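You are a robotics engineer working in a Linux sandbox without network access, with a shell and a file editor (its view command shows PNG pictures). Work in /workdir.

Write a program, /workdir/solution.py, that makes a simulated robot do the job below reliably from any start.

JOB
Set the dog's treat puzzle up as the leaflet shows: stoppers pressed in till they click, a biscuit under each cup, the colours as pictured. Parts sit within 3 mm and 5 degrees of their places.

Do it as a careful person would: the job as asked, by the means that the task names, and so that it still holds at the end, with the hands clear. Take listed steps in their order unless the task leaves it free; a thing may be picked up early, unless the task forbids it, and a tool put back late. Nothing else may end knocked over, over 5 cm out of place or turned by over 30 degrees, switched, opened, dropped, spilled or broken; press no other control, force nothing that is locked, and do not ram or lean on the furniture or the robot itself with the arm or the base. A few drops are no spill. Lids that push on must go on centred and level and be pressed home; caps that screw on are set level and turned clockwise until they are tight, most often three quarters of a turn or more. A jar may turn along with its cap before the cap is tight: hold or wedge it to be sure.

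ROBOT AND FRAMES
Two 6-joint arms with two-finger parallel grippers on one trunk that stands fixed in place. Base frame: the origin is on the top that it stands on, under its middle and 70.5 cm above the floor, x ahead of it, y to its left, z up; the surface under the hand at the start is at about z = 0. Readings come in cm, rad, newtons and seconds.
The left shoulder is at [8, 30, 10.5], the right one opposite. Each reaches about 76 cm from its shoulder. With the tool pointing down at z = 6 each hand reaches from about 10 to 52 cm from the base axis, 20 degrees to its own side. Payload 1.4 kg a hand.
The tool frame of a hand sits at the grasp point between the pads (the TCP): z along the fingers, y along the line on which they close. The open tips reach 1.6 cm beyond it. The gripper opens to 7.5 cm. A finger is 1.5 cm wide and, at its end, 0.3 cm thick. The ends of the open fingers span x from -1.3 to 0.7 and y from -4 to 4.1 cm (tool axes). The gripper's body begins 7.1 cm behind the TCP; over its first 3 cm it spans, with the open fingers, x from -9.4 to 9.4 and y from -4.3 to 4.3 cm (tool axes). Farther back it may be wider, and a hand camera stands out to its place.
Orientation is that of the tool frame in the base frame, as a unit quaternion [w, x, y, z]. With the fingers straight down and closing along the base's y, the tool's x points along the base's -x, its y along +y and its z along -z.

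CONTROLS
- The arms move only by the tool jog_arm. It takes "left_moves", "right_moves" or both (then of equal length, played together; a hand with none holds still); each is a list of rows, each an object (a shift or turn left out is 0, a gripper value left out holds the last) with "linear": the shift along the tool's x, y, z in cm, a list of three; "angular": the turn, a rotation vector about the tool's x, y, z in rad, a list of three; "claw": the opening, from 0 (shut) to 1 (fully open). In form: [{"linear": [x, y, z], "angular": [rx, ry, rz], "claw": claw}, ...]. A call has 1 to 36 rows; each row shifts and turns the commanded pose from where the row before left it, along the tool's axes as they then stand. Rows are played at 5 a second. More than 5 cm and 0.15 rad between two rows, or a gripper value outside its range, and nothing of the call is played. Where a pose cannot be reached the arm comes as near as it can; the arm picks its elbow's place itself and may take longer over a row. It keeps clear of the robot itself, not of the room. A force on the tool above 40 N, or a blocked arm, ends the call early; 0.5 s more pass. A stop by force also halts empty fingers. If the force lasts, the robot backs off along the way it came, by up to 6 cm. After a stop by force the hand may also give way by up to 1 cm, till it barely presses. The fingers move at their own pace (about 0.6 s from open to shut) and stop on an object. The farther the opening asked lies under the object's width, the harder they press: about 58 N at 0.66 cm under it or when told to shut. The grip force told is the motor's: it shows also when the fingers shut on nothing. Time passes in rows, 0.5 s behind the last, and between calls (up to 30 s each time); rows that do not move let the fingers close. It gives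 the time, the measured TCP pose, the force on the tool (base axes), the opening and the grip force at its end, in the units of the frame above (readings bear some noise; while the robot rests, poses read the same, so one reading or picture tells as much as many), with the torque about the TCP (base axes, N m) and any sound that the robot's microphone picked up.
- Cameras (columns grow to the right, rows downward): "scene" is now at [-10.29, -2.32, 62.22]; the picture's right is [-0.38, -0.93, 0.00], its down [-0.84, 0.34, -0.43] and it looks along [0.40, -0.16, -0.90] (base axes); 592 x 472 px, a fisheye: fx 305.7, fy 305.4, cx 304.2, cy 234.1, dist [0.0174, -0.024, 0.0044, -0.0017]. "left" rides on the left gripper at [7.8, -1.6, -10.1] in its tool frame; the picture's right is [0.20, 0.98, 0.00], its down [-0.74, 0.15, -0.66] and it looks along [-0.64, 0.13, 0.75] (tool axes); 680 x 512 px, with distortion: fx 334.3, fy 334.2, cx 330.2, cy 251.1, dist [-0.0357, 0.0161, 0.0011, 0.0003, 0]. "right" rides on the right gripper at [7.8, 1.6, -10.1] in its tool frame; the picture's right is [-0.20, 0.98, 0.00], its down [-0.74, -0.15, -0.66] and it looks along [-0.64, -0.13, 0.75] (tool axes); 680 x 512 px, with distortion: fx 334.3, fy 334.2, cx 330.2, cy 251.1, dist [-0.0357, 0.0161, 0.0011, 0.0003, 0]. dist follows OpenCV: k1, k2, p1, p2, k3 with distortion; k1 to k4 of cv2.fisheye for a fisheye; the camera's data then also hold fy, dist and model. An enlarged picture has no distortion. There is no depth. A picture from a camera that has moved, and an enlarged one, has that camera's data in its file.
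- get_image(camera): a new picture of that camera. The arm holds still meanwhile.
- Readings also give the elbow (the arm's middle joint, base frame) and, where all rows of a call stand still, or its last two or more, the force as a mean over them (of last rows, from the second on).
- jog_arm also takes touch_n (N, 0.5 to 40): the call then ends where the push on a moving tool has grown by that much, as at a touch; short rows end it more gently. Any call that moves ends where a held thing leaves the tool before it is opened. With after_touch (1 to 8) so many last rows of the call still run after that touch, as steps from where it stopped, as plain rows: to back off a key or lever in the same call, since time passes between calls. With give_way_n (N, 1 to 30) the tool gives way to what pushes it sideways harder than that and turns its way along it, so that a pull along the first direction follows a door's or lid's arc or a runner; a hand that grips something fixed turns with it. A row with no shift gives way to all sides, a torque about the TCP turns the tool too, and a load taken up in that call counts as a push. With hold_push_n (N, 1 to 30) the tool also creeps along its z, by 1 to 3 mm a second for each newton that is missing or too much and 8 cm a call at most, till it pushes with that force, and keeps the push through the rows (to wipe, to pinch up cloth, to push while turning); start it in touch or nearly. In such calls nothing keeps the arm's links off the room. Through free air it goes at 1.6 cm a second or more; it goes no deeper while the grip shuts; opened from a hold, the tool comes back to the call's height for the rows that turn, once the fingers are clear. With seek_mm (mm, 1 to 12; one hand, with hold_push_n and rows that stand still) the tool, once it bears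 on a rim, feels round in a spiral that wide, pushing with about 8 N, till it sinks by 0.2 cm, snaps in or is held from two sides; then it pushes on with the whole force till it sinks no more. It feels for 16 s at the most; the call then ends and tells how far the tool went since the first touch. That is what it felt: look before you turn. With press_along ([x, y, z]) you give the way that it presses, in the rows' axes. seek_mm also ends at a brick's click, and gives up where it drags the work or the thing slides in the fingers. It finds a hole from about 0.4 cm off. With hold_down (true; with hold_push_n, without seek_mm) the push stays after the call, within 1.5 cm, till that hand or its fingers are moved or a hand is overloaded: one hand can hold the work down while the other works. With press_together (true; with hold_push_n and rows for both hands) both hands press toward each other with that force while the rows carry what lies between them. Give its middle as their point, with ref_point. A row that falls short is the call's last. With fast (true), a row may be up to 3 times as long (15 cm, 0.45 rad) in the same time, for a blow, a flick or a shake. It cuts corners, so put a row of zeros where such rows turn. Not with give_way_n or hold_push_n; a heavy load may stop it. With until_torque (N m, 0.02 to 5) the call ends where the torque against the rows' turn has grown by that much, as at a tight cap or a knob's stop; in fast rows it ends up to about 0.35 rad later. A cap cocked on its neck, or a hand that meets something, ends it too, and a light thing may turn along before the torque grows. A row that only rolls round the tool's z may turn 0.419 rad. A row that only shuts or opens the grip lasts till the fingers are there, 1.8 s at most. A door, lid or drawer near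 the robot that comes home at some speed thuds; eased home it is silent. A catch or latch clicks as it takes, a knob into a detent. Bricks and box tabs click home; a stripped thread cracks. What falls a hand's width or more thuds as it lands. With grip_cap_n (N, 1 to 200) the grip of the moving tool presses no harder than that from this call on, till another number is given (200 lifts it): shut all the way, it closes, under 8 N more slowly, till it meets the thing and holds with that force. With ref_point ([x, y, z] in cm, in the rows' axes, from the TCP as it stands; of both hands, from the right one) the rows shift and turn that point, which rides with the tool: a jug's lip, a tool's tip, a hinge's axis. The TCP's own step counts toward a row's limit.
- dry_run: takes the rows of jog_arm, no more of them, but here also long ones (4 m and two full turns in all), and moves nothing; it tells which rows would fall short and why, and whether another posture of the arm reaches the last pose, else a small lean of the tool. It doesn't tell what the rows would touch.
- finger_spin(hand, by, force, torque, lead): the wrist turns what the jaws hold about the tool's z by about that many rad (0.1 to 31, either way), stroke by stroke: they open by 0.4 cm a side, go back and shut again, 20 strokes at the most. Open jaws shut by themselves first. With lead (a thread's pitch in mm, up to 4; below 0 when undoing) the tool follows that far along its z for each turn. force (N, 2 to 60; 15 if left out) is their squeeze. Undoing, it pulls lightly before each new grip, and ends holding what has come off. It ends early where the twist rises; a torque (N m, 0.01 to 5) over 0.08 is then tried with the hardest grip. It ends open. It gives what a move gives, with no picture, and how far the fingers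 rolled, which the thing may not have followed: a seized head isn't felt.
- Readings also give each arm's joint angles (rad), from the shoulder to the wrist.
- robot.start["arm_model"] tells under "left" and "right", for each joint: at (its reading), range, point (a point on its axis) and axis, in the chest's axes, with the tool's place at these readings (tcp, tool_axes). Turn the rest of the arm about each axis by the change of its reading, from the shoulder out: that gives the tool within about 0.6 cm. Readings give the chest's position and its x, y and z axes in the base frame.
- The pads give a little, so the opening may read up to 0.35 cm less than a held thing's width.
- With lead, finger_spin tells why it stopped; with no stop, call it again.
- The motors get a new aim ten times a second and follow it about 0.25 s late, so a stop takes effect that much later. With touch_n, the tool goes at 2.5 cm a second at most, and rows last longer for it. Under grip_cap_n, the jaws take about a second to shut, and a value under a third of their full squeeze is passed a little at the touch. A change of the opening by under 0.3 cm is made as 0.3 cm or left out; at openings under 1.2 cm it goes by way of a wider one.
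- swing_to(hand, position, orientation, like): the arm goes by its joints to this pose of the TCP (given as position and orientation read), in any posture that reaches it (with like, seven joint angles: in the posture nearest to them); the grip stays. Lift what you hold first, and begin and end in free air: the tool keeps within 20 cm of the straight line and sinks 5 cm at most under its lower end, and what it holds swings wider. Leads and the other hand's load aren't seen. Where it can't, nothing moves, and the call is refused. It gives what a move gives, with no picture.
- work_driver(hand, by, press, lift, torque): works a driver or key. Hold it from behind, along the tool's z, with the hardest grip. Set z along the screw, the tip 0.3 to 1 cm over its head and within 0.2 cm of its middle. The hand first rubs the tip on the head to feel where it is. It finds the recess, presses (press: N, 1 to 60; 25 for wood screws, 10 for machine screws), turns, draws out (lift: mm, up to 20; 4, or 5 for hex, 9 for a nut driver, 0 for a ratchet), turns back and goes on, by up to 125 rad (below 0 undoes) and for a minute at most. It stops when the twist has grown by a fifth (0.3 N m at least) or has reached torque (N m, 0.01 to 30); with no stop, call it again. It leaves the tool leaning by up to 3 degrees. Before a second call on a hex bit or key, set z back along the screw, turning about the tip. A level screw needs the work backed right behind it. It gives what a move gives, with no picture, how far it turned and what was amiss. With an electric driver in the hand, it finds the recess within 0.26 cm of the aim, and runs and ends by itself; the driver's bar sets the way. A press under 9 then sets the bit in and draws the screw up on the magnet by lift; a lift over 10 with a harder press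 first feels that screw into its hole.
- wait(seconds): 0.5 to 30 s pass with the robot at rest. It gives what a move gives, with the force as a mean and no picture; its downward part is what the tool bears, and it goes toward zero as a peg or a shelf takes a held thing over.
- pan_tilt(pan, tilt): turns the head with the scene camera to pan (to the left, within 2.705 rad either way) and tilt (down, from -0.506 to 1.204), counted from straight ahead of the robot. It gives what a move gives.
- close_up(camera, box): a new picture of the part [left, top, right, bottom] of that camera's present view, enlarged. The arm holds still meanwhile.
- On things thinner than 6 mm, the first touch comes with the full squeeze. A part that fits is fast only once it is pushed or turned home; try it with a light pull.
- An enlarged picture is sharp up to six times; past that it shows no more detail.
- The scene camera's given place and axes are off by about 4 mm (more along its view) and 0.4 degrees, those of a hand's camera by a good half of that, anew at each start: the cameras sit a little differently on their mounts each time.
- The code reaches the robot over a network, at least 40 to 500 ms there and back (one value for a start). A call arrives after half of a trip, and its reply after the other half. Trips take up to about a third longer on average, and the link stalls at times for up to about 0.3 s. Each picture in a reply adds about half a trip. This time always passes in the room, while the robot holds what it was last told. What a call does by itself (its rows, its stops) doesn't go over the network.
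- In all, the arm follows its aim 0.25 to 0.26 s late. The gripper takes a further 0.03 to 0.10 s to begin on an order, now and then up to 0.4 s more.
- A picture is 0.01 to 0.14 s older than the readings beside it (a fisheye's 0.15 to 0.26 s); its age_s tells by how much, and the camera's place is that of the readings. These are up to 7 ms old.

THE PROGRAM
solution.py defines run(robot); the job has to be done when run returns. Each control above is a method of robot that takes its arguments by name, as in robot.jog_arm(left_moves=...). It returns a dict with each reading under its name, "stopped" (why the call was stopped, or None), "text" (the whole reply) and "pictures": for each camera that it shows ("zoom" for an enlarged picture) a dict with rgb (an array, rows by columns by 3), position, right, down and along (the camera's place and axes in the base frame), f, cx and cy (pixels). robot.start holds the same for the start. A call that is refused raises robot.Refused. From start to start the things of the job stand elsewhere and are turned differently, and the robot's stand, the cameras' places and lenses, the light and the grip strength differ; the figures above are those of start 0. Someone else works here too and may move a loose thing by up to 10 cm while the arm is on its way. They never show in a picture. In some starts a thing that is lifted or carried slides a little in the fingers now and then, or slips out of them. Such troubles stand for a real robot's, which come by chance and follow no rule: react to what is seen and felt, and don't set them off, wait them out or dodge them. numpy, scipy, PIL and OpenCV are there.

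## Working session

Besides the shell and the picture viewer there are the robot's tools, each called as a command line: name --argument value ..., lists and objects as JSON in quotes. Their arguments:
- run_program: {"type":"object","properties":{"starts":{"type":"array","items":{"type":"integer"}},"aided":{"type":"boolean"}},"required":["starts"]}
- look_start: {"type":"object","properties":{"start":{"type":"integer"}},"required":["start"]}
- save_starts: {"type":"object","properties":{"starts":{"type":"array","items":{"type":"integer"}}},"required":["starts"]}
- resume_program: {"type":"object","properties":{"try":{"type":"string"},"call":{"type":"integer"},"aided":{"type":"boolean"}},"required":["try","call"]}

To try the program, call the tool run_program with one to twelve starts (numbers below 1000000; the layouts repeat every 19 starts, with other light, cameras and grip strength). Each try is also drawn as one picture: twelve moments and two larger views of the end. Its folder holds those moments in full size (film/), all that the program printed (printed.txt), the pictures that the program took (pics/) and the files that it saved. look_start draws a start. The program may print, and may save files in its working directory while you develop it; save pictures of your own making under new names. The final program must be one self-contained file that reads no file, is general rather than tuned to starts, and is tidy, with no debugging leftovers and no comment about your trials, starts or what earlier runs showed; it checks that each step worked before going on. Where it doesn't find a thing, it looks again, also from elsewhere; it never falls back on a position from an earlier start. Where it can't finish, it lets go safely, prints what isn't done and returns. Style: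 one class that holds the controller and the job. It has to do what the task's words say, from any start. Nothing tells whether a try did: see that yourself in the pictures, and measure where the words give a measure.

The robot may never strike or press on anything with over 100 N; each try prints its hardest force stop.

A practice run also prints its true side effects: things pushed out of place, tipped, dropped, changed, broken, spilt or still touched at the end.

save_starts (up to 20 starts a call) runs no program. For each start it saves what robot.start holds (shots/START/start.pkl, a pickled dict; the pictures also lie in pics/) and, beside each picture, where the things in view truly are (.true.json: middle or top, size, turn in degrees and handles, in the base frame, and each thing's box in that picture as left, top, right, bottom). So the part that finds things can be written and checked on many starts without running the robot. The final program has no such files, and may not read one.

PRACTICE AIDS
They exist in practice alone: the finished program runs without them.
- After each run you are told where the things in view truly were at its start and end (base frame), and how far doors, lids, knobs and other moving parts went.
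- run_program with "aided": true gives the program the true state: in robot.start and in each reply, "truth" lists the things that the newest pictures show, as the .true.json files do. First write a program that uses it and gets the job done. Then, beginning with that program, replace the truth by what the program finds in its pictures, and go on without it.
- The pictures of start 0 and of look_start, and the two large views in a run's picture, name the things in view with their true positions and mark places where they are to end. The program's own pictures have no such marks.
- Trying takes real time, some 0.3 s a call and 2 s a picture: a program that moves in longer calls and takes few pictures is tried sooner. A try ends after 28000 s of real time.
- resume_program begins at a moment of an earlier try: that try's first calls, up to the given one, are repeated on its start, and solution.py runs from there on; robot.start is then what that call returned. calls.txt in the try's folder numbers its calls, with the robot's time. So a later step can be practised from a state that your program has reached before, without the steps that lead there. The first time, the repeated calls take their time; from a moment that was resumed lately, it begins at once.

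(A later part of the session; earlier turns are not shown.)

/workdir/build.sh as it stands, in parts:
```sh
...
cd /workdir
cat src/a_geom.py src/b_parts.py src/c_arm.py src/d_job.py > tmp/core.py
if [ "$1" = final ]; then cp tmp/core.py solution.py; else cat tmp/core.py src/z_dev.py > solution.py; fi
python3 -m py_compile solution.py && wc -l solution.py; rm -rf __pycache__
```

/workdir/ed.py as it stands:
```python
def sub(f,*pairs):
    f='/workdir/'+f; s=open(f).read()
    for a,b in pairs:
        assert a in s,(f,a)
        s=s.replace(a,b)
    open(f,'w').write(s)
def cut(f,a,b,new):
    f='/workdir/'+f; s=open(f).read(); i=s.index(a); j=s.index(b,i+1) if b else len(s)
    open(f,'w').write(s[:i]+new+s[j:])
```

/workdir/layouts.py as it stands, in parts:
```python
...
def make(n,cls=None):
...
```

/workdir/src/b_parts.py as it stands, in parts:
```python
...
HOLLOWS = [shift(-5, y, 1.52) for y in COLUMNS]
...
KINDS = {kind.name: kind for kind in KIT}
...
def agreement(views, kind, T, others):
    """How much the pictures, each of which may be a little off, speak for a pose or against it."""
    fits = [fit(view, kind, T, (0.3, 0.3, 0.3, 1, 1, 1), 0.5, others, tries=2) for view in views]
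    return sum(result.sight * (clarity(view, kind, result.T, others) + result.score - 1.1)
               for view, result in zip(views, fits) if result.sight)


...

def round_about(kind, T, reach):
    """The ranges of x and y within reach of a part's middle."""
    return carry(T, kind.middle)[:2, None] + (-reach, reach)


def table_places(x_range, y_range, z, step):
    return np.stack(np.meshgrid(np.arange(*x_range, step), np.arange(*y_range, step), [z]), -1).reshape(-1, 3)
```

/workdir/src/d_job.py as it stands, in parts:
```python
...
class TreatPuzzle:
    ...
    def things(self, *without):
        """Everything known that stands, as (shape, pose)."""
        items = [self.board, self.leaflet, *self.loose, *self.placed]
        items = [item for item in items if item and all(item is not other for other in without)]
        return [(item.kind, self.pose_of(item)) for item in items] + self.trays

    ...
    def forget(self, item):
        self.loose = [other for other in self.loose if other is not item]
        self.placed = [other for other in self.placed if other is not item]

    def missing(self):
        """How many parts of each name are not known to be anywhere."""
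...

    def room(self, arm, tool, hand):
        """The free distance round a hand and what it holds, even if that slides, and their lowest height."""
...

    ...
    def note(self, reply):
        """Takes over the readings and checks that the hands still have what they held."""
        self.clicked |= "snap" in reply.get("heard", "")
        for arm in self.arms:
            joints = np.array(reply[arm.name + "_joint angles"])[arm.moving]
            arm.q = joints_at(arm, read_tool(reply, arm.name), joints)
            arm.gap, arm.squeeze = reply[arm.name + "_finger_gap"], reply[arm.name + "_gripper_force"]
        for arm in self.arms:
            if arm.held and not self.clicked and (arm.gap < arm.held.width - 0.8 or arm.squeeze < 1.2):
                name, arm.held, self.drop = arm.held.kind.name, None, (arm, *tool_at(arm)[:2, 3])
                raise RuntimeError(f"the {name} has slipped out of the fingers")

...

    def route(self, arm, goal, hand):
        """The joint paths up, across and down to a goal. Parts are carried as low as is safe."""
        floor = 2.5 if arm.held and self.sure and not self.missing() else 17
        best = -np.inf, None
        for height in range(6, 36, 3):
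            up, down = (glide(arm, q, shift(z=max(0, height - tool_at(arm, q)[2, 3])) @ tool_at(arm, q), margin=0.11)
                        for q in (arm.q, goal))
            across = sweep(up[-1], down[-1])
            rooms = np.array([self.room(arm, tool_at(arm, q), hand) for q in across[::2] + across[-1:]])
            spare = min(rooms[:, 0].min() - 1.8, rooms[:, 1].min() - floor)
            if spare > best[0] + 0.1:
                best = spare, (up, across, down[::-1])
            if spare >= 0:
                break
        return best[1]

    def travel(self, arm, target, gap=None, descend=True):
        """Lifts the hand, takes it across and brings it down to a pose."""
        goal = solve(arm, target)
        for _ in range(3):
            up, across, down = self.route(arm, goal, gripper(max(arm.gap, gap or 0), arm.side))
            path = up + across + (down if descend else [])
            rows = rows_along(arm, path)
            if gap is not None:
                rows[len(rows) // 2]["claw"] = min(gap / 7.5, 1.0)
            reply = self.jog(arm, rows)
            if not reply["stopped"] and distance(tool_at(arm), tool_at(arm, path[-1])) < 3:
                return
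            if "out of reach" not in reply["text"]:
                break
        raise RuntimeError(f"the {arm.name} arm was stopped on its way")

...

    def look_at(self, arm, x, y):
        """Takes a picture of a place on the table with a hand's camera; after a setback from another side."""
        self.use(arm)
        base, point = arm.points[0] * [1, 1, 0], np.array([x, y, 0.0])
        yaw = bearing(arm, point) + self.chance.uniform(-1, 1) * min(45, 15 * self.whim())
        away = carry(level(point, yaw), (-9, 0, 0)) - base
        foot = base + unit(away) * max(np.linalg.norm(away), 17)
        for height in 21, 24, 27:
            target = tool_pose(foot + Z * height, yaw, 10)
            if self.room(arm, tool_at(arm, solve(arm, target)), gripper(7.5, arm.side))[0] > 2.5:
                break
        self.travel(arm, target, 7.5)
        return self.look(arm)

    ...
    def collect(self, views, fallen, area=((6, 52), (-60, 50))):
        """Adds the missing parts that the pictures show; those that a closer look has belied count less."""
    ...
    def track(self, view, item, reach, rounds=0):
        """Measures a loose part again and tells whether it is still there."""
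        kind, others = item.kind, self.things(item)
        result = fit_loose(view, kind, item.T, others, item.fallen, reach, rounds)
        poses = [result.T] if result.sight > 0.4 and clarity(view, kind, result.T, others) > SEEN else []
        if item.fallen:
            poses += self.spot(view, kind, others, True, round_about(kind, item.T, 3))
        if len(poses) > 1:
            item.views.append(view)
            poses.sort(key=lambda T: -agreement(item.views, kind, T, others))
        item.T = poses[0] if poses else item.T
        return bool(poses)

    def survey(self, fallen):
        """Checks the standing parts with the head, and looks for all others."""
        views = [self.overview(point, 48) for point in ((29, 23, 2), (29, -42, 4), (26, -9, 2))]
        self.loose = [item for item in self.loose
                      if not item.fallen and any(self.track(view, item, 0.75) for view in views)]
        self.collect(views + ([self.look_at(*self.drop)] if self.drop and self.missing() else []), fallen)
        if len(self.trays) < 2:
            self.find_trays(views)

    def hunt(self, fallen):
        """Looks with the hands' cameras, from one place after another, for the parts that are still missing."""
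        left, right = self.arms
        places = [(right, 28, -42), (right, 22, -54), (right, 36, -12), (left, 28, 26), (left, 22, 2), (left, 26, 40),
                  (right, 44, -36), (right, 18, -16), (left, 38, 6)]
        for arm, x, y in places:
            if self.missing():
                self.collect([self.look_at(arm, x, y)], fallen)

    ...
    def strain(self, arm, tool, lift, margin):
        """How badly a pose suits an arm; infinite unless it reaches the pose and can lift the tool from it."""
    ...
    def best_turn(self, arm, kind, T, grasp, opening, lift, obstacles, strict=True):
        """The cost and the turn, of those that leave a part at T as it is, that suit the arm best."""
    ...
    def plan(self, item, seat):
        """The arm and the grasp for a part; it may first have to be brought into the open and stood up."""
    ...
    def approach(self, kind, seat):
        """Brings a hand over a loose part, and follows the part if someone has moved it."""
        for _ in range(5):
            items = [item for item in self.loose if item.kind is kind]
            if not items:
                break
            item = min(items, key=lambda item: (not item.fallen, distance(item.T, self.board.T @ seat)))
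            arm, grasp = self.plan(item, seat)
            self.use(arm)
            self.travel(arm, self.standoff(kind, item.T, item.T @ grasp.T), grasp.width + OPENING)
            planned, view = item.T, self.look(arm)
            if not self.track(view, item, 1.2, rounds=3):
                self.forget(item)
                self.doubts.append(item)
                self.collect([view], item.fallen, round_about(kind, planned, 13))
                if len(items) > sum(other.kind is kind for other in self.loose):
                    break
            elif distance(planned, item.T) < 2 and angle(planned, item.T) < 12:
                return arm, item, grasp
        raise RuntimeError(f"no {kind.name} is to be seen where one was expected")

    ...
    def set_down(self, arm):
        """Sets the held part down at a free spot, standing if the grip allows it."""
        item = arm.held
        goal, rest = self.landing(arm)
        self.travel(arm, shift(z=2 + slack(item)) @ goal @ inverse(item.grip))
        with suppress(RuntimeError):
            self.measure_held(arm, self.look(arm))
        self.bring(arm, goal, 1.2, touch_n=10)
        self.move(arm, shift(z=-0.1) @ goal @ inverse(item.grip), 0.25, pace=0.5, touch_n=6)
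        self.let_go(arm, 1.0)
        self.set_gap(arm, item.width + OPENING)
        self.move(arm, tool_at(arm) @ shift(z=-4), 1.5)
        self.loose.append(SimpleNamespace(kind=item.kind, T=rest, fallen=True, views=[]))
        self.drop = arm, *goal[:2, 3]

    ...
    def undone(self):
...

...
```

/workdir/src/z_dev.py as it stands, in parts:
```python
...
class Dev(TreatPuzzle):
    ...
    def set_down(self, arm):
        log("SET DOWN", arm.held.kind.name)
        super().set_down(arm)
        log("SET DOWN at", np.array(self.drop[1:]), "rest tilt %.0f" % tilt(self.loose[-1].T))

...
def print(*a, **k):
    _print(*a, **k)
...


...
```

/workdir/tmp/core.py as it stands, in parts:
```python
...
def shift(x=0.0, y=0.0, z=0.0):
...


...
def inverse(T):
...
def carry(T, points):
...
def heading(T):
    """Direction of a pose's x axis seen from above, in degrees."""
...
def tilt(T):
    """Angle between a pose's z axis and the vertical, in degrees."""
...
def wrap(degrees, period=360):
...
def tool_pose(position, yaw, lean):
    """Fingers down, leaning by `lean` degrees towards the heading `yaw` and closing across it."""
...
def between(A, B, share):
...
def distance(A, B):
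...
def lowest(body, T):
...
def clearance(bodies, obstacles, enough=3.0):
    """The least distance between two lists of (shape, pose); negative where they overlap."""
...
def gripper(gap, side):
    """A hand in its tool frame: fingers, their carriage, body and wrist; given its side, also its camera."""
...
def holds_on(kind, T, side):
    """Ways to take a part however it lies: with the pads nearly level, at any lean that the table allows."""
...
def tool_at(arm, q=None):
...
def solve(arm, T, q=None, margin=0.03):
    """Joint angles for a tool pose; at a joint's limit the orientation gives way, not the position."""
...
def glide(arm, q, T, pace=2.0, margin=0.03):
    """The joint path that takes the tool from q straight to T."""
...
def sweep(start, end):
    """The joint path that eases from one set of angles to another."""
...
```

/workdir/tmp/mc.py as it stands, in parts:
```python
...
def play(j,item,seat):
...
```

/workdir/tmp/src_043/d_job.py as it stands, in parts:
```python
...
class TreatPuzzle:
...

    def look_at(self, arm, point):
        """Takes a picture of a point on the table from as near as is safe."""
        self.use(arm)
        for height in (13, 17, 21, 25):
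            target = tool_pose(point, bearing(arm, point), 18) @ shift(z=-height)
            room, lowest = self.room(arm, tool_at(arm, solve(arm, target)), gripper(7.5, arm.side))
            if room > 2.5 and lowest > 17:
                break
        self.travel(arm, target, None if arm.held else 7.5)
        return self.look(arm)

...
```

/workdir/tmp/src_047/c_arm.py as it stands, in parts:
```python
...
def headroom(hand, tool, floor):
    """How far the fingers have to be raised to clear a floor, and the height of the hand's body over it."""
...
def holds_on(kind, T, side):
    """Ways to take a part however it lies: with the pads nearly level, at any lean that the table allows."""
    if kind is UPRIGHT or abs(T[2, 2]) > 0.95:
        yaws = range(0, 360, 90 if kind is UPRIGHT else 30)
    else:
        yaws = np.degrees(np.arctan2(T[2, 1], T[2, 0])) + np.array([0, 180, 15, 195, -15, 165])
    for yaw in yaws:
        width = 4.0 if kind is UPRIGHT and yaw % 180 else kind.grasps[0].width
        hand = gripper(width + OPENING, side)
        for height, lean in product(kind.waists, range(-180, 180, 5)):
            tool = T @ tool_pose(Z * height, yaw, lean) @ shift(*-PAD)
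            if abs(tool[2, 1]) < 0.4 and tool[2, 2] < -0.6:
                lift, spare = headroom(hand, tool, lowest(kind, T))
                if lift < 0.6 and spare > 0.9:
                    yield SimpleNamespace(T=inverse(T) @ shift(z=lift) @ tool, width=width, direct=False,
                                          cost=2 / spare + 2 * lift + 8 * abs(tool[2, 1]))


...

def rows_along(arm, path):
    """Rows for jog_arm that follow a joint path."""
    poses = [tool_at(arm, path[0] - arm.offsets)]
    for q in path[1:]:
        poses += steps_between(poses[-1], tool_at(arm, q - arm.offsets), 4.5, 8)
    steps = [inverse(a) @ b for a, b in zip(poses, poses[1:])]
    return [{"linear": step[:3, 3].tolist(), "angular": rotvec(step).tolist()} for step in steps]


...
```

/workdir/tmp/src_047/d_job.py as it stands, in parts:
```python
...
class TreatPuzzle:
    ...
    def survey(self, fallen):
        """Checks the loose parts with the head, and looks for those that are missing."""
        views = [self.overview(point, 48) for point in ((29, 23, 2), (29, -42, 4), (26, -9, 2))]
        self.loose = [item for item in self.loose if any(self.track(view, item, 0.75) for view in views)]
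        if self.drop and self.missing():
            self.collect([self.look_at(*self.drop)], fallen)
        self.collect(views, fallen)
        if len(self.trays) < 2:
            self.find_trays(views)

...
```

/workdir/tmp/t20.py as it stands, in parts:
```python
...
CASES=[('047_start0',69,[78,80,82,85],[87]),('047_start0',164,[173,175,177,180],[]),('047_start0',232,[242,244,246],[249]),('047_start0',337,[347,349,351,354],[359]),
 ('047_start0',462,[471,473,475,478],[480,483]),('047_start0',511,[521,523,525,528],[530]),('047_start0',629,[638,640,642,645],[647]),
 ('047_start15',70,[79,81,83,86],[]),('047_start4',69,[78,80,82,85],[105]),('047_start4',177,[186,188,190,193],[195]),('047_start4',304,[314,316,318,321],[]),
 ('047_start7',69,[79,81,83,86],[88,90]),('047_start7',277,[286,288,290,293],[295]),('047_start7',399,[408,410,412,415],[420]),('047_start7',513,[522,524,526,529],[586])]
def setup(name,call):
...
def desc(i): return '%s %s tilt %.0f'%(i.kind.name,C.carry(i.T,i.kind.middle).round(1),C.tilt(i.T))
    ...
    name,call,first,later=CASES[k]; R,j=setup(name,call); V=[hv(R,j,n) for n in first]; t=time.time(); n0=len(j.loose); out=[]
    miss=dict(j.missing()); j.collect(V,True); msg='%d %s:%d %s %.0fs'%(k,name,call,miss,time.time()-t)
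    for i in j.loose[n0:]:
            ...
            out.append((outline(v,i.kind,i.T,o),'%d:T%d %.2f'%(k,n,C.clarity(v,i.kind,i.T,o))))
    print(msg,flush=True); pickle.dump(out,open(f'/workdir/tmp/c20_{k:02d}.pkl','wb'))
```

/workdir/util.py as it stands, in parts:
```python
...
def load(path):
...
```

View /workdir/tmp/a.png

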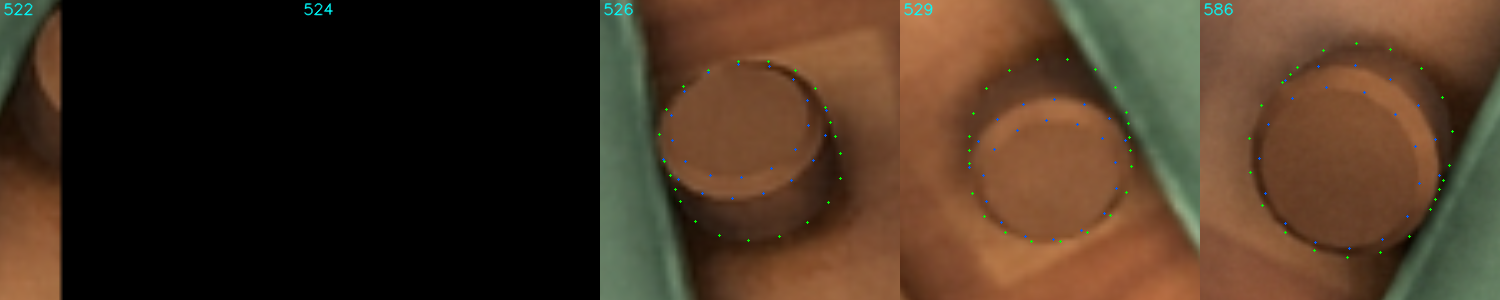

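```bash
cd /workdir; cat > tmp/e3.py <<'EOF'
import sys; sys.path.insert(0,'/workdir')
from ed import *
cut('src/b_parts.py','def round_about(','def table_places(','''def round_about(point, reach):
    """The ranges of x and y within reach of a point."""
    return point[:2, None] + (-reach, reach)


''')
sub('src/b_parts.py',('(0.3, 0.3, 0.3, 1, 1, 1), 0.5, others, tries=2)','(0.4, 0.4, 0.4, 1, 1, 1), 0.7, others, tries=3)'),('result.score - 1.1)','result.score - 1.05)'))
sub('src/d_job.py',
 ('round_about(kind, item.T, 3)','round_about(carry(item.T, kind.middle), 3)'),
 ('round_about(kind, planned, 13)','round_about(carry(planned, kind.middle), 13)'),
 ('''        self.collect(views + ([self.look_at(*self.drop)] if self.drop and self.missing() else []), fallen)
''','''        if self.drop and self.missing():
            self.collect(views + [self.look_at(*self.drop)], fallen, round_about(self.drop[1], 13))
        self.collect(views, fallen)
'''),
 ('def look_at(self, arm, x, y):','def look_at(self, arm, point):'),
 ('base, point = arm.points[0] * [1, 1, 0], np.array([x, y, 0.0])','base, point = arm.points[0] * [1, 1, 0], np.r_[point[:2], 0]'),
 ('''        for arm, x, y in places:
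            if self.missing():
                self.collect([self.look_at(arm, x, y)], fallen)''','''        for arm, *point in places:
            if self.missing():
                self.collect([self.look_at(arm, point)], fallen)'''),
 ('(arm, *tool_at(arm)[:2, 3])','(arm, tool_at(arm)[:3, 3])'),
 ('self.drop = arm, *goal[:2, 3]','self.drop = arm, goal[:3, 3]'),
)
cut('src/d_job.py','    def route(','    def travel(','''    def route(self, arm, goal, hand):
        """The joint paths up, across and down to a goal. Parts are carried as low as is safe."""
        floor = 2.5 if arm.held and self.sure and not self.missing() else 17
        best = -np.inf, None
        for height, straight in product(range(6, 36, 3), (False, True) if arm.held else (False,)):
            up, down = (glide(arm, q, shift(z=max(0, height - tool_at(arm, q)[2, 3])) @ tool_at(arm, q), margin=0.11)
                        for q in (arm.q, goal))
            across = glide(arm, up[-1], tool_at(arm, down[-1]), margin=0.11) if straight else sweep(up[-1], down[-1])
            rooms = np.array([self.room(arm, tool_at(arm, q), hand) for q in across[::2] + across[-1:]])
            spare = min(rooms[:, 0].min() - 1.8, rooms[:, 1].min() - floor)
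            if spare > best[0] + 0.1 and np.abs(across[-1] - down[-1]).max() < 0.05:
                best = spare, (up, across, down[::-1])
            if best[0] >= -0.1:
                break
        return best[1]

''')
sub('src/z_dev.py',('np.array(self.drop[1:])','self.drop[1]'))
EOF
python3 tmp/e3.py; ./build.sh
cat > tmp/p2.py <<'EOF'
"""carry heights"""
import os; os.environ['OMP_NUM_THREADS']='1'; os.environ['OPENBLAS_NUM_THREADS']='1'
import sys,time; sys.path.insert(0,'/workdir')
from layouts import *
for n in map(int,sys.argv[1:]):
    j=make(n); j.sure=True; j.missing=lambda:{}
    steps=[(C.UPRIGHT,s) for s in C.MORTISES]+[(C.BOTTLE,s) for s in C.CRADLES]+[(C.STOPPER,s@C.MOUTH) for s in C.CRADLES]+[(C.BISCUIT,s) for s in C.HOLLOWS[::-1]]+list(zip(C.CUPS,C.WELLS))[::-1]
    o=[]
    for kind,seat in steps:
        items=[i for i in j.loose if i.kind is kind]
        if not items: o.append('-'); j.placed.append(NS(kind=kind,seat=seat)); continue
        it=min(items,key=lambda i:C.distance(i.T,j.board.T@seat))
        arm,g=j.plan(it,seat); j.forget(it); it.grip=C.inverse(g.T); it.width=g.width; arm.held=it; arm.q=C.solve(arm,C.shift(z=3)@it.T@g.T)
        goal=j.board.T@seat; c,tw=j.best_turn(arm,kind,goal,g,0.8,kind.hover,j.things(j.board),False)
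        up,ac,dn=j.route(arm,C.solve(arm,C.shift(z=kind.hover)@goal@tw@g.T),C.gripper(g.width,arm.side))
        lows=[C.lowest(kind,C.tool_at(arm,q)@it.grip) for q in ac]; st=np.abs(np.diff(ac,axis=0)).max(1)
        o.append('%s%s %.0f/%.0f%s'%(kind.name[:2],arm.name[0].upper(),np.mean(lows),max(lows),'s' if st[0]>0.5*st.max() else ''))
        arm.held=None; j.placed.append(NS(kind=kind,seat=seat))
    print(n,' | '.join(o),flush=True)
EOF
(python3 tmp/p2.py 0 1 2 3 4 5 6 7 8 9 > tmp/o1.txt 2>&1 & python3 tmp/p2.py 10 11 12 13 14 15 16 17 18 > tmp/o2.txt 2>&1; wait); cat tmp/o1.txt tmp/o2.txt
```

```text
1951 solution.py
0 upR 11/11 | upR 11/11 | upR 11/11 | boR 21/22 | boR 21/21 | stL 17/18 | stL 16/20 | biL 10/10 | biL 10/10s | biL 10/11 | blL 19/20 | yeL 18/19 | reL 4/5s
1 upR 11/11 | upR 11/11 | upR 11/11 | boR 21/22 | boR 21/21 | stR 17/17 | stR 19/19 | biL 10/10s | biL 10/10s | biL 10/10 | blL 19/19 | yeL 18/18 | reL 4/5
2 upR 11/11 | upR 11/11 | upR 11/11 | boR 21/21 | boR 21/21 | stR 17/17 | stR 19/19 | biR 7/7s | biL 7/7s | biL 4/4s | blL 17/18 | yeL 18/19 | reL 5/5
3 upR 11/11 | upR 11/11 | upR 11/11 | boR 21/22 | boR 21/21 | stR 17/17 | stR 19/19 | biL 10/10 | biL 7/7s | biL 7/7s | blL 19/20 | yeL 18/19 | reL 4/5
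4 upR 11/12 | upR 11/11 | upR 11/11 | boR 22/23 | boR 21/21 | stR 16/17 | stL 15/19 | biL 10/10s | biL 20/21 | biL 10/10 | blL 9/9 | yeL 18/19 | reL 4/5s
5 upR 11/11 | upR 11/11 | upR 11/11 | boR 21/22 | boR 21/21 | stR 17/17 | stR 19/19 | biL 10/10 | biL 10/10s | biL 11/11 | blL 9/9 | yeL 6/6s | reL 5/5
6 upR 11/11 | upR 11/11 | upR 11/11 | boR 21/22 | boR 21/21 | stR 17/17 | stR 19/19 | biL 10/10 | biL 10/10s | biL 10/11 | blL 19/20 | yeL 18/19 | reL 4/5
7 upR 11/11 | upR 11/11 | upR 11/11 | boR 21/21 | boR 21/21 | stR 17/17 | stR 19/19 | biR 7/7s | biL 10/10 | biL 10/11 | blL 9/9 | yeL 9/9 | reL 5/5
8 upR 11/11 | upR 11/11 | upR 11/11 | boR 21/22 | boR 21/21 | stR 17/17 | stR 19/19 | biL 10/10 | biL 10/10s | biL 7/7s | blL 9/9 | yeL 18/19 | reL 4/5s
9 upR 11/11 | upR 11/11 | upR 11/11 | boR 21/22 | boR 21/21 | stR 17/17 | stR 19/19 | biL 10/10 | biL 10/10s | biL 7/7s | blL 19/20 | yeL 18/19 | reL 4/5
10 upR 11/11 | upR 11/11 | upR 11/11 | boR 21/22 | boR 21/21 | stR 17/17 | stR 19/19 | biL 10/10 | biL 10/10s | biL 10/11 | blL 17/18 | yeL 18/19 | reL 4/5
11 upR 11/11 | upR 11/11 | upR 11/11 | boR 21/22 | boR 21/21 | stR 17/17 | stL 15/18 | biL 10/10 | biL 10/10s | biL 7/7s | blL 20/21 | yeL 18/19 | reL 4/5s
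12 upR 11/12 | upR 11/11 | upR 11/11 | boR 22/22 | boR 21/21 | stR 17/17 | stR 18/19 | biL 10/10 | biL 7/7s | biL 10/11 | blL 9/9 | yeL 18/19 | reL 4/5
13 upR 11/11 | upR 11/11 | upR 11/11 | boR 21/22 | boR 21/21 | stL 17/18 | stL 17/19 | biL 10/10 | biL 10/10s | biL 7/7s | blL 20/21 | yeL 18/19 | reL 4/5s
14 upR 11/11 | upR 11/11 | upR 11/11 | boR 21/22 | boR 21/21 | stR 17/17 | stR 19/19 | biL 10/10 | biL 10/10s | biL 10/11 | blL 19/20 | yeL 18/19 | reL 4/5
15 upR 11/11 | upR 11/11 | upR 11/11 | boR 21/22 | boR 21/21 | stR 17/17 | stR 19/19 | biL 13/13 | biL 11/13 | biL 10/11 | blL 9/9 | yeL 18/19 | reL 4/5
16 upR 11/11 | upR 11/11 | upR 11/11 | boR 21/21 | boR 21/21 | stR 17/17 | stR 19/19 | biR 7/7s | biL 10/10s | biL 7/7s | blL 17/18 | yeL 18/19 | reL 4/5s
17 upR 11/12 | upR 11/11 | upR 11/11 | boR 23/25 | boR 21/21 | stR 17/18 | stL 15/18 | biL 13/13s | biL 20/22 | - | blL 9/9s | yeL 9/9s | reL 4/5
18 upR 11/11 | upR 11/11 | upR 11/11 | boR 22/22 | boR 21/21 | stL 17/18 | stL 16/20 | biL 10/10 | biL 10/10s | biL 10/11 | blL 19/20 | yeL 18/19 | reL 4/5s
```

```bash
cd /workdir; cat > tmp/p3.py <<'EOF'
import os; os.environ['OMP_NUM_THREADS']='1'; os.environ['OPENBLAS_NUM_THREADS']='1'
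import sys,time; sys.path.insert(0,'/workdir')
from layouts import *
for n in map(int,sys.argv[1:]):
    j=make(n); j.sure=True; j.missing=lambda:{}
    steps=[(C.UPRIGHT,s) for s in C.MORTISES]+[(C.BOTTLE,s) for s in C.CRADLES]+[(C.STOPPER,s@C.MOUTH) for s in C.CRADLES]+[(C.BISCUIT,s) for s in C.HOLLOWS[::-1]]+list(zip(C.CUPS,C.WELLS))[::-1]
    for k,(kind,seat) in enumerate(steps):
        items=[i for i in j.loose if i.kind is kind]
        it=min(items,key=lambda i:C.distance(i.T,j.board.T@seat))
        if k>=7:
            arm,g=j.plan(it,seat); j.forget(it); it.grip=C.inverse(g.T); it.width=g.width; arm.held=it; arm.q=C.solve(arm,C.shift(z=3)@it.T@g.T)
            goal=j.board.T@seat; c,tw=j.best_turn(arm,kind,goal,g,0.8,kind.hover,j.things(j.board),False); G=C.shift(z=kind.hover)@goal@tw@g.T; hand=C.gripper(g.width,arm.side)
            print(n,kind.name,'from',it.T[:2,3],'lean %.0f z %.1f'%(180-C.tilt(G),G[2,3]),'end room',[round(j.room(arm,C.shift(z=z)@G,hand)[0],1) for z in (0,3,6,9,12)],'start room',[round(j.room(arm,C.shift(z=z)@C.tool_at(arm),hand)[0],1) for z in (0,3,6)])
            arm.held=None
        j.forget(it); j.placed.append(NS(kind=kind,seat=seat))
EOF
python3 tmp/p3.py 0 4 9 15 | sed 's/np.float64//g; s/[()]//g'
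```

```text
0 biscuit from [24.4 22.7] lean 22 z 6.5 end room [1.9, 3.0, 3.0, 3.0, 3.0] start room [2.8, 2.8, 2.8]
0 biscuit from [23.8 28.8] lean 22 z 6.5 end room [1.9, 3.0, 3.0, 3.0, 3.0] start room [1.8, 2.5, 3.0]
0 biscuit from [23.2 35. ] lean 15 z 6.6 end room [1.9, 3.0, 3.0, 3.0, 3.0] start room [2.2, 3.0, 3.0]
0 blue cup from [34.7 35.5] lean 22 z 11.1 end room [2.1, 3.0, 3.0, 3.0, 3.0] start room [2.2, 3.0, 3.0]
0 yellow cup from [36.3 18.9] lean 22 z 11.1 end room [2.1, 3.0, 3.0, 3.0, 3.0] start room [2.2, 3.0, 3.0]
0 red cup from [35.5 27.2] lean 22 z 11.1 end room [2.1, 3.0, 3.0, 3.0, 3.0] start room [2.2, 3.0, 3.0]
4 biscuit from [25.2 28.3] lean 22 z 6.5 end room [1.9, 3.0, 3.0, 3.0, 3.0] start room [2.1, 2.1, 2.1]
4 biscuit from [25.5 34.5] lean 22 z 6.5 end room [1.9, 3.0, 3.0, 3.0, 3.0] start room [1.9, 1.9, 1.9]
4 biscuit from [25.8 40.7] lean 22 z 6.5 end room [1.9, 3.0, 3.0, 3.0, 3.0] start room [2.2, 3.0, 3.0]
4 blue cup from [37.2 39.5] lean 22 z 11.1 end room [2.1, 3.0, 3.0, 3.0, 3.0] start room [2.2, 3.0, 3.0]
4 yellow cup from [36.5 22.9] lean 22 z 11.1 end room [2.1, 3.0, 3.0, 3.0, 3.0] start room [2.2, 3.0, 3.0]
4 red cup from [36.8 31.2] lean 22 z 11.1 end room [2.1, 3.0, 3.0, 3.0, 3.0] start room [2.2, 3.0, 3.0]
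9 biscuit from [25.4 22.4] lean 22 z 6.5 end room [1.9, 3.0, 3.0, 3.0, 3.0] start room [3.0, 3.0, 3.0]
9 biscuit from [25.3 28.6] lean 22 z 6.5 end room [1.9, 3.0, 3.0, 3.0, 3.0] start room [1.9, 1.9, 1.9]
9 biscuit from [25.3 34.8] lean 15 z 6.6 end room [1.9, 3.0, 3.0, 3.0, 3.0] start room [2.2, 3.0, 3.0]
9 blue cup from [36.8 34.2] lean 22 z 11.1 end room [2.1, 3.0, 3.0, 3.0, 3.0] start room [2.2, 3.0, 3.0]
9 yellow cup from [36.9 17.6] lean 22 z 11.1 end room [2.1, 3.0, 3.0, 3.0, 3.0] start room [2.2, 3.0, 3.0]
9 red cup from [36.9 25.9] lean 22 z 11.1 end room [2.1, 3.0, 3.0, 3.0, 3.0] start room [2.2, 3.0, 3.0]
15 biscuit from [25.4 23.7] lean 22 z 6.5 end room [1.9, 3.0, 3.0, 3.0, 3.0] start room [2.5, 2.5, 2.5]
15 biscuit from [25.6 29.9] lean 22 z 6.5 end room [1.9, 3.0, 3.0, 3.0, 3.0] start room [2.8, 3.0, 3.0]
15 biscuit from [25.8 36.1] lean 15 z 6.6 end room [1.9, 3.0, 3.0, 3.0, 3.0] start room [2.2, 3.0, 3.0]
15 blue cup from [37.3 35. ] lean 22 z 11.1 end room [2.1, 3.0, 3.0, 3.0, 3.0] start room [2.2, 3.0, 3.0]
15 yellow cup from [36.8 18.4] lean 22 z 11.1 end room [2.1, 3.0, 3.0, 3.0, 3.0] start room [2.2, 3.0, 3.0]
15 red cup from [37.  26.7] lean 22 z 11.1 end room [2.1, 3.0, 3.0, 3.0, 3.0] start room [2.2, 3.0, 3.0]
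```

```bash
cd /workdir; cat > tmp/e4.py <<'EOF'
import sys; sys.path.insert(0,'/workdir')
from ed import *
sub('src/d_job.py',
 ('for height, straight in product(range(6, 36, 3), (False, True) if arm.held else (False,)):','for height, skirts in product(range(6, 36, 3), (False, True) if arm.held else (False,)):'),
 ('across = glide(arm, up[-1], tool_at(arm, down[-1]), margin=0.11) if straight else sweep(up[-1], down[-1])','across = skirt(arm, up[-1], down[-1]) if skirts else sweep(up[-1], down[-1])'))
sub('src/c_arm.py',('def rows_along(','''def skirt(arm, start, end):
    """The joint path on which the tool keeps to the robot's side of what stands between two poses."""
    A, B = tool_at(arm, start), tool_at(arm, end)
    corner = between(A, B, 0.4)
    corner[0, 3] = min(A[0, 3], B[0, 3]) - 1
    path = glide(arm, start, corner, margin=0.11)
    return path + glide(arm, path[-1], B, margin=0.11)[1:]


def rows_along('''))
EOF
python3 tmp/e4.py; ./build.sh; (python3 tmp/p2.py 0 1 2 3 4 5 6 7 8 9 > tmp/o1.txt 2>&1 & python3 tmp/p2.py 10 11 12 13 14 15 16 17 18 > tmp/o2.txt 2>&1; wait); cat tmp/o1.txt tmp/o2.txt; cat tmp/mc2.py
```

```text
1960 solution.py
0 upR 11/11 | upR 11/11 | upR 11/11 | boR 21/22 | boR 21/21 | stL 17/18 | stL 16/20 | biL 10/10 | biL 10/10s | biL 10/11 | blL 9/9 | yeL 6/6s | reL 4/5s
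1 upR 11/11 | upR 11/11 | upR 11/11 | boR 21/22 | boR 21/21 | stR 17/17 | stR 19/19 | biL 10/10s | biL 4/4s | biL 10/10 | blL 9/9 | yeL 6/6s | reL 4/5
2 upR 11/11 | upR 11/11 | upR 11/11 | boR 21/21 | boR 21/21 | stR 17/17 | stR 19/19 | biR 7/7s | biL 10/10s | biL 4/4s | blL 9/9 | yeL 6/6 | reL 5/5
3 upR 11/11 | upR 11/11 | upR 11/11 | boR 21/22 | boR 21/21 | stR 17/17 | stR 19/19 | biL 10/10 | biL 7/7s | biL 7/7s | blL 9/9 | yeL 6/6s | reL 4/5
4 upR 11/12 | upR 11/11 | upR 11/11 | boR 22/23 | boR 21/21 | stR 16/19 | stL 15/19 | biL 10/10s | biL 20/21 | biL 10/10 | blL 9/9 | yeL 6/6s | reL 4/5s
5 upR 11/11 | upR 11/11 | upR 11/11 | boR 21/22 | boR 21/21 | stR 17/17 | stR 19/19 | biL 7/7 | biL 7/7s | biL 11/11 | blL 9/9 | yeL 6/6s | reL 5/5
6 upR 11/11 | upR 11/11 | upR 11/11 | boR 21/22 | boR 21/21 | stR 17/17 | stR 19/19 | biL 10/10 | biL 10/10s | biL 7/7s | blL 9/9 | yeL 6/6s | reL 4/5
7 upR 11/11 | upR 11/11 | upR 11/11 | boR 21/21 | boR 21/21 | stR 17/17 | stR 19/19 | biR 7/7s | biL 10/10 | biL 10/11 | blL 9/9 | yeL 6/6 | reL 5/5
8 upR 11/11 | upR 11/11 | upR 11/11 | boR 21/22 | boR 21/21 | stR 17/17 | stR 19/19 | biL 10/10 | biL 7/7s | biL 7/7s | blL 9/9 | yeL 6/6s | reL 4/5s
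9 upR 11/11 | upR 11/11 | upR 11/11 | boR 21/22 | boR 21/21 | stR 17/17 | stR 19/19 | biL 10/10 | biL 7/7s | biL 7/7s | blL 9/9 | yeL 6/6 | reL 4/5
10 upR 11/11 | upR 11/11 | upR 11/11 | boR 21/22 | boR 21/21 | stR 17/17 | stR 19/19 | biL 10/10 | biL 7/7s | biL 10/11 | blL 9/9 | yeL 6/6 | reL 4/5
11 upR 11/11 | upR 11/11 | upR 11/11 | boR 21/22 | boR 21/21 | stR 17/17 | stL 15/18 | biL 10/10 | biL 10/10s | biL 7/7s | blL 9/9 | yeL 6/6s | reL 4/5s
12 upR 11/12 | upR 11/11 | upR 11/11 | boR 22/22 | boR 21/21 | stR 17/17 | stR 18/19 | biL 7/7s | biL 4/4s | biL 10/11 | blL 9/9 | yeL 6/6s | reL 4/5
13 upR 11/11 | upR 11/11 | upR 11/11 | boR 21/22 | boR 21/21 | stL 17/18 | stL 17/19 | biL 10/10 | biL 10/10s | biL 7/7s | blL 9/9 | yeL 6/6s | reL 4/5s
14 upR 11/11 | upR 11/11 | upR 11/11 | boR 21/22 | boR 21/21 | stR 17/17 | stR 19/19 | biL 10/10 | biL 10/10s | biL 10/11 | blL 9/9 | yeL 6/6s | reL 4/5
15 upR 11/11 | upR 11/11 | upR 11/11 | boR 21/22 | boR 21/21 | stR 17/17 | stR 19/19 | biL 7/7 | biL 7/7s | biL 10/11 | blL 9/9 | yeL 6/6 | reL 4/5
16 upR 11/11 | upR 11/11 | upR 11/11 | boR 21/21 | boR 21/21 | stR 17/17 | stR 19/19 | biR 7/7s | biL 7/7s | biL 7/7s | blL 9/9 | yeL 6/6 | reL 4/5s
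17 upR 11/12 | upR 11/11 | upR 11/11 | boR 23/25 | boR 21/21 | stR 17/18 | stL 15/18 | biL 21/24 | biL 20/22 | - | blL 19/19 | yeL 15/15s | reL 4/5
18 upR 11/11 | upR 11/11 | upR 11/11 | boR 22/22 | boR 21/21 | stL 17/18 | stL 16/20 | biL 10/10 | biL 7/7s | biL 10/11 | blL 9/9 | yeL 6/6s | reL 4/5s
import sys; sys.path.insert(0,'/workdir/tmp')
from mc import *
for n in (1,12,17,2):
    L=pickle.load(open(f'/workdir/tmp/loose_045_start{n}.pkl','rb'))
    for i,x in enumerate(L):
        kind=C.KINDS[x[0]]
        if C.tilt(x[1])<8: continue
        j=make(n); j.steps=STEPS; j.leaflet=j.leaflet or NS(kind=C.LEAFLET,T=C.shift(44,16,0))
        k=[s[0] for s in STEPS].index(kind); j.placed=[NS(kind=a,seat=b) for a,b in STEPS[:k]]
        done=[a for a,b in STEPS[:k]]
        j.loose=[l for l in j.loose if l.kind not in done and l.kind is not kind]
        item=NS(kind=kind,T=x[1],fallen=True); j.loose=[l for l in j.loose if C.clearance([(l.kind,l.T)],[(kind,x[1])])>0]+[item]
        ok,out=play(j,item,STEPS[k][1])
        print(n,kind.name,C.carry(x[1],kind.middle),round(C.tilt(x[1])),' | '.join(out),flush=True)
```

```bash
cd /workdir; python3 - <<'EOF'
from ed import *
sub('tmp/t20.py',("j.collect(V,True); msg","D=pickle.load(open(R.dir+'/states.pkl','rb'))[call]['drop']; j.collect(V,True,C.round_about(np.array(D[1:]) if D else np.array([30.,-24]),13)); msg"),
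 ("    print(msg,flush=True);","    pickle.dump([(i.kind.name,i.T) for i in j.loose[n0:]],open(f'/workdir/tmp/pose20_{k:02d}.pkl','wb'))\n    print(msg,flush=True);"))
EOF
(timeout 575 python3 tmp/t20.py 14 7 6 4 10 1 3 5 > tmp/o1.txt 2>&1 & timeout 575 python3 tmp/t20.py 13 8 11 12 0 > tmp/o2.txt 2>&1; wait); cat tmp/o1.txt tmp/o2.txt; cat tmp/mc.py
```

```text
14 047_start7:513 {'biscuit': 1} 25s | biscuit [36.5  3.8  1.7] tilt 78 ag 0.16 -> True biscuit [36.5  3.7  1. ] tilt 1 11s
7 047_start15:70 {'upright': 1} 112s | upright [ 32.8 -31.    2. ] tilt 90 ag 1.67
6 047_start0:629 {'yellow cup': 1} 51s | yellow cup [34.6  7.4  3.9] tilt 31 ag 1.62 -> True yellow cup [34.3  7.5  3.8] tilt 31 15s
4 047_start0:462 {'biscuit': 1} 28s | biscuit [30.   9.7  1.8] tilt 69 ag 1.58 -> True biscuit [29.8  9.9  1.9] tilt 69 10s -> True biscuit [29.7  9.7  2. ] tilt 68 13s
10 047_start4:304 {'stopper': 1} 18s | stopper [42.4  0.8  1.2] tilt 179 ag 0.60
1 047_start0:164 {'bottle': 1} 91s | bottle [ 26.6 -24.8   3.2] tilt 73 ag 1.43
3 047_start0:337 {'stopper': 1} 33s | stopper [29.9  2.5  3.2] tilt 1 ag 1.88 -> True stopper [29.7  2.5  3.6] tilt 1 16s
5 047_start0:511 {'biscuit': 1} 29s | biscuit [30.5 10.6  1.4] tilt 89 ag 1.61 -> True biscuit [29.5 10.1  1.8] tilt 90 11s
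13 047_start7:399 {'stopper': 1} 34s | stopper [35.2  4.2  1.9] tilt 150 ag 1.71 -> True stopper [34.8  4.8  1.8] tilt 151 12s
8 047_start4:69 {'upright': 1} 109s | upright [ 35.7 -22.6   2.2] tilt 85 ag 1.59 -> True upright [ 35.8 -22.6   2.2] tilt 85 36s
11 047_start7:69 {'upright': 1} 81s | upright [ 33.2 -33.7   2.3] tilt 90 ag 1.51 -> True upright [ 32.9 -33.2   2.4] tilt 90 25s -> True upright [ 32.8 -33.2   2.3] tilt 90 29s
12 047_start7:277 {'bottle': 1} 121s | bottle [ 28.1 -33.6   3.1] tilt 83 ag 1.59 -> True bottle [ 28.3 -33.2   3. ] tilt 84 41s
import os; os.environ['OMP_NUM_THREADS']='1'; os.environ['OPENBLAS_NUM_THREADS']='1'
import sys,time; sys.path.insert(0,'/workdir')
from layouts import *
STEPS=[(C.UPRIGHT,s) for s in C.MORTISES]+[(C.BOTTLE,s) for s in C.CRADLES]+[(C.STOPPER,s@C.MOUTH) for s in C.CRADLES]+[(C.BISCUIT,s) for s in C.HOLLOWS[::-1]]+list(zip(C.CUPS,C.WELLS))[::-1]
def scenario(seed,ks):
    rng=np.random.default_rng(seed)
    while True:
        n=int(rng.integers(19)); j=make(n); k=int(rng.choice(ks)); j.steps=STEPS
        if len(j.loose)<13 or j.leaflet is None: continue
        for kind,seat in STEPS[:k+1]:
            it=min((i for i in j.loose if i.kind is kind),key=lambda i:C.distance(i.T,j.board.T@seat)); j.forget(it)
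            j.placed.append(NS(kind=kind,seat=seat))
        j.placed.pop()
        for _ in range(30):
            p=it.T[:3,3]+((j.board.T@seat)[:3,3]-it.T[:3,3])*rng.uniform(0,1)+rng.normal(0,4,3)
            falls=kind.falls+([(0,0)] if kind.period==15 else [])
            over,roll=falls[rng.integers(len(falls))]
            if kind is C.UPRIGHT and rng.random()<0.85: over,roll=kind.falls[0]
            A=C.resting(kind,C.turn(C.Z*rng.uniform(0,6.28))@C.turn(C.Y*over*C.DEG)@C.turn(C.Z*roll*C.DEG))
            for z in 0,0.4,2.4:
                T=C.shift(p[0],p[1],z)@A
                inb=lambda F,a,b:(np.abs(C.carry(C.inverse(F),[p[0],p[1],0])[:2])<(a,b)).all()
                want=2.4 if inb(j.board.T,9.2,12.5) else 0.4 if any(inb(F,11,15) for _,F in j.trays) else 0
                if z==want and C.clearance([(kind,C.shift(z=0.05)@T)],j.things()+C.ROBOT)>0:
                    item=NS(kind=kind,T=T,fallen=True); j.loose.append(item); return n,k,j,item,seat
def play(j,item,seat):
    out=[]; j.tries=2
    for _ in range(5):
        t=time.time()
        try: arm,g=j.plan(item,seat)
        except RuntimeError:
            out.append('none %.0fs'%(time.time()-t)); j.tries+=2
            if len(out)>1: break
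            continue
        tool=item.T@g.T
        if g.direct: out.append('DIRECT'); return True,out
        j.forget(item); item.grip=C.inverse(g.T); item.width=g.width; arm.held=item
        goal,rest=j.landing(arm); arm.held=None
        same=rest is item.T
        item.T=rest; j.loose.append(item); j.tries+=1
        out.append('%s l%.0f>%.0f t%.0f z%.1f (%.0f,%.0f) %.0fs%s'%(arm.name[0].upper(),180-C.tilt(tool),180-C.tilt(goal@g.T),C.tilt(goal),C.lowest(item.kind,goal),*C.carry(goal,item.kind.middle)[:2],time.time()-t,' BACK'*same))
    return False,out
if __name__=='__main__':
    ks=eval(sys.argv[1]); res=[]
    for seed in range(int(sys.argv[2]),int(sys.argv[3])):
        n,k,j,item,seat=scenario(seed,ks); m=C.carry(item.T,item.kind.middle); a=item.T[:3,2]
        head='%d L%d k%d %s (%.0f,%.0f,%.1f) t%.0f dir%.0f:'%(seed,n,k,item.kind.name[:7],*m,C.tilt(item.T),np.degrees(np.arctan2(a[1],a[0])))
        ok,out=play(j,item,seat); res.append((ok,len(out)-1))
        if not ok or len(out)>int(os.environ.get('V',2)): print(head,' | '.join(out),flush=True)
    print('ok',sum(r[0] for r in res),'of',len(res),'detours',np.bincount([r[1] for r in res if r[0]]))
```

```bash
cd /workdir; cat > tmp/t22.py <<'EOF'
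import sys; sys.path.insert(0,'/workdir/tmp')
from t20 import *
from mc import play
for k in map(int,sys.argv[1:]):
    name,call,first,later=CASES[k]; R,j=setup(name,call)
    n,T=pickle.load(open(f'/workdir/tmp/pose20_{k:02d}.pkl','rb'))[0]; item=NS(kind=C.KINDS[n],T=T,fallen=True,views=[]); j.loose.append(item)
    print(k,desc(item),' | '.join(play(j,item,j.undone()[0][1])[1]),flush=True)
EOF
(python3 tmp/t22.py 14 7 6 4 10 1 > tmp/o1.txt 2>&1 & python3 tmp/t22.py 3 5 13 8 11 12 > tmp/o2.txt 2>&1; wait); cat tmp/o1.txt tmp/o2.txt
cat > tmp/t23.py <<'EOF'
import sys; sys.path.insert(0,'/workdir/tmp')
from t20 import *
k=int(sys.argv[1]); name,call,first,later=CASES[k]; R,j=setup(name,call)
n,T=pickle.load(open(f'/workdir/tmp/pose20_{k:02d}.pkl','rb'))[0]; kind=C.KINDS[n]; others=j.things()+C.ROBOT
print(T, [(getattr(o,'name','rim'),P[:3,3].round(1)) for o,P in j.things() if C.distance(P,T)<25])
if len(sys.argv)>2: kind.waists=eval(sys.argv[2])
rows=[]
for arm in j.arms:
    for g in C.holds_on(kind,T,arm.side):
        tool=T@g.T; s=j.strain(arm,tool,1,0.08)
        if s<12:
            r=[C.clearance([(C.gripper(g.width+op,arm.side),tool)],others) for op in (2,1.2,0.7)]
            w=min(others,key=lambda o:C.clearance([(C.gripper(g.width+1.2,arm.side),tool)],[o]))
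            rows.append((r[1],'%s waist %.1f yaw %.0f lean %.0f w %.1f room %s self %.2f %s'%(arm.name,C.carry(g.T,C.PAD)[2],C.wrap(C.heading(tool)+180),180-C.tilt(tool),g.width,np.round(r,2),C.clearance([(C.gripper(g.width+.4,arm.side),tool)],[(kind,T)]),getattr(w[0],'name','rim'))))
for r in sorted(rows,reverse=True)[:14]: print(r[1])
EOF
python3 tmp/t23.py 7 "[3,4.5,6,7.5,9.5,11.3,13]"
```

```text
14 biscuit [36.5  3.7  1. ] tilt 1 DIRECT
7 upright [ 32.8 -31.    2. ] tilt 90 none 0s | none 0s
6 yellow cup [34.3  7.5  3.8] tilt 31 L l31>0 t0 z0.0 (29,16) 2s | DIRECT
4 biscuit [29.7  9.7  2. ] tilt 68 L l11>31 t30 z0.0 (14,10) 2s | DIRECT
10 stopper [42.4  0.8  1.2] tilt 179 none 4s | none 4s
1 bottle [ 26.6 -24.8   3.2] tilt 73 R l8>50 t15 z0.0 (14,-47) 2s | DIRECT
3 stopper [29.7  2.5  3.6] tilt 1 DIRECT
5 biscuit [29.5 10.1  1.8] tilt 90 L l10>35 t45 z0.0 (14,13) 3s | DIRECT
13 stopper [34.8  4.8  1.8] tilt 151 L l31>55 t65 z2.7 (35,40) 4s | DIRECT
8 upright [ 35.8 -22.6   2.2] tilt 85 R l33>55 t0 z0.0 (14,-53) 1s | DIRECT
11 upright [ 32.8 -33.2   2.3] tilt 90 R l5>5 t90 z0.0 (14,-50) 1s | R l25>65 t0 z0.0 (14,-50) 1s | DIRECT
12 bottle [ 28.3 -33.2   3. ] tilt 84 R l29>45 t10 z0.0 (14,-47) 1s | DIRECT
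[[  0.04  -0.03  -1.    39.92]
 [ -0.82   0.58  -0.05 -30.66]
 [  0.58   0.82   0.     2.04]
 [  0.     0.     0.     1.  ]] [('board', array([ 31.8, -11.3,   0.1])), ('upright', array([ 36. , -49.6,   0.5])), ('bottle', array([ 25.1, -36. ,   7.5])), ('bottle', array([ 25.7, -48.5,   7.4])), ('rim', array([ 30. , -42.1,   0. ]))]
```

```bash
cd /workdir; python3 - <<'EOF'
from ed import *
sub('src/c_arm.py',('abs(tool[2, 1]) < 0.4 and','abs(tool[2, 1]) < 0.72 and'))
EOF
./build.sh; python3 tmp/t23.py 7 "[3,4.5,6,7.5,9.5,11.3,13]"; python3 tmp/t23.py 10; python3 - <<'EOF'
import sys; sys.path.insert(0,'/workdir/tmp')
from t20 import *
n,T=pickle.load(open('/workdir/tmp/pose20_07.pkl','rb'))[0]; kind=C.UPRIGHT
for yaw,w in (0,1.6),(90,4),(180,1.6),(270,4):
  for op in 2,1.2:
    best=[]
    for lean in range(-180,180,5):
        tool=T@C.tool_pose(C.Z*7.5,yaw,lean)@C.shift(*-C.PAD)
        if tool[2,2]<-0.5: best.append((*np.round(C.headroom(C.gripper(w+op,-1),tool,C.lowest(kind,T)),2),lean,round(tool[2,1],2),round(tool[2,2],2)))
    print(yaw,op,np.array(sorted(best)[:2]))
EOF
```

```text
1960 solution.py
[[  0.04  -0.03  -1.    39.92]
 [ -0.82   0.58  -0.05 -30.66]
 [  0.58   0.82   0.     2.04]
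 [  0.     0.     0.     1.  ]] [('board', array([ 31.8, -11.3,   0.1])), ('upright', array([ 36. , -49.6,   0.5])), ('bottle', array([ 25.1, -36. ,   7.5])), ('bottle', array([ 25.7, -48.5,   7.4])), ('rim', array([ 30. , -42.1,   0. ]))]
[[ 0.81 -0.59 -0.02 42.46]
 [-0.59 -0.81  0.    0.81]
 [-0.01  0.01 -1.    2.16]
 [ 0.    0.    0.    1.  ]] [('board', array([30.5, -6. , -0. ])), ('leaflet', array([44.9, 22.7,  0.5])), ('yellow cup', array([36.8, 22.8,  0.9])), ('upright', array([35.8,  2.1,  0.9])), ('upright', array([35.5, -6.2,  0.9])), ('upright', array([ 35.3, -14.5,   0.9])), ('bottle', array([35.7, -2. , 13.1])), ('bottle', array([ 35.4, -10.3,  13.1])), ('stopper', array([35.7, -2. , 14.3]))]
right waist 0.9 yaw 24 lean 14 w 4.3 room [-0.13  0.04  0.05] self 0.19 board
right waist 0.9 yaw -6 lean 14 w 4.3 room [-0.23 -0.19 -0.17] self 0.19 leaflet
left waist 0.9 yaw -6 lean 14 w 4.3 room [-0.23 -0.19 -0.17] self 0.19 leaflet
right waist 0.9 yaw 24 lean 19 w 4.3 room [-0.51 -0.38 -0.38] self 0.19 stopper
right waist 0.9 yaw -6 lean 19 w 4.3 room [-0.39 -0.39 -0.39] self 0.19 stopper
left waist 0.9 yaw -6 lean 19 w 4.3 room [-0.39 -0.39 -0.39] self 0.19 stopper
right waist 0.6 yaw 113 lean 45 w 4.3 room [-0.87 -0.52 -0.31] self 0.19 board
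right waist 0.7 yaw 113 lean 40 w 4.3 room [-0.86 -0.53 -0.33] self 0.19 board
right waist 1.0 yaw -36 lean 4 w 4.3 room [-0.8  -0.55 -0.21] self 0.19 leaflet
left waist 1.0 yaw -36 lean 4 w 4.3 room [-0.8  -0.55 -0.21] self 0.19 leaflet
right waist 1.1 yaw -36 lean 1 w 4.3 room [-1.05 -0.6  -0.6 ] self 0.19 leaflet
left waist 1.1 yaw -36 lean 1 w 4.3 room [-1.05 -0.6  -0.6 ] self 0.19 leaflet
right waist 1.0 yaw -36 lean 9 w 4.3 room [-0.8  -0.61 -0.51] self 0.19 bottle
left waist 1.0 yaw -36 lean 9 w 4.3 room [-0.8  -0.61 -0.51] self 0.19 bottle
0 2 [[  0.49   2.08 -90.     0.82  -0.58]
 [  0.51   1.61 -95.     0.82  -0.58]]
0 1.2 [[  0.16   2.   -90.     0.82  -0.58]
 [  0.18   1.53 -95.     0.82  -0.58]]
90 2 [[  0.83   4.4  -90.    -0.58  -0.82]
 [  0.85   3.74 -95.    -0.58  -0.81]]
90 1.2 [[  0.6    4.4  -90.    -0.58  -0.82]
 [  0.62   3.74 -95.    -0.58  -0.81]]
180 2 [[ 0.49  2.08 90.   -0.82 -0.58]
 [ 0.51  1.61 85.   -0.82 -0.58]]
180 1.2 [[ 0.16  2.   90.   -0.82 -0.58]
 [ 0.18  1.53 85.   -0.82 -0.58]]
270 2 [[ 0.83  4.4  90.    0.58 -0.82]
 [ 0.85  3.74 85.    0.58 -0.81]]
270 1.2 [[ 0.6   4.4  90.    0.58 -0.82]
 [ 0.62  3.74 85.    0.58 -0.81]]
```

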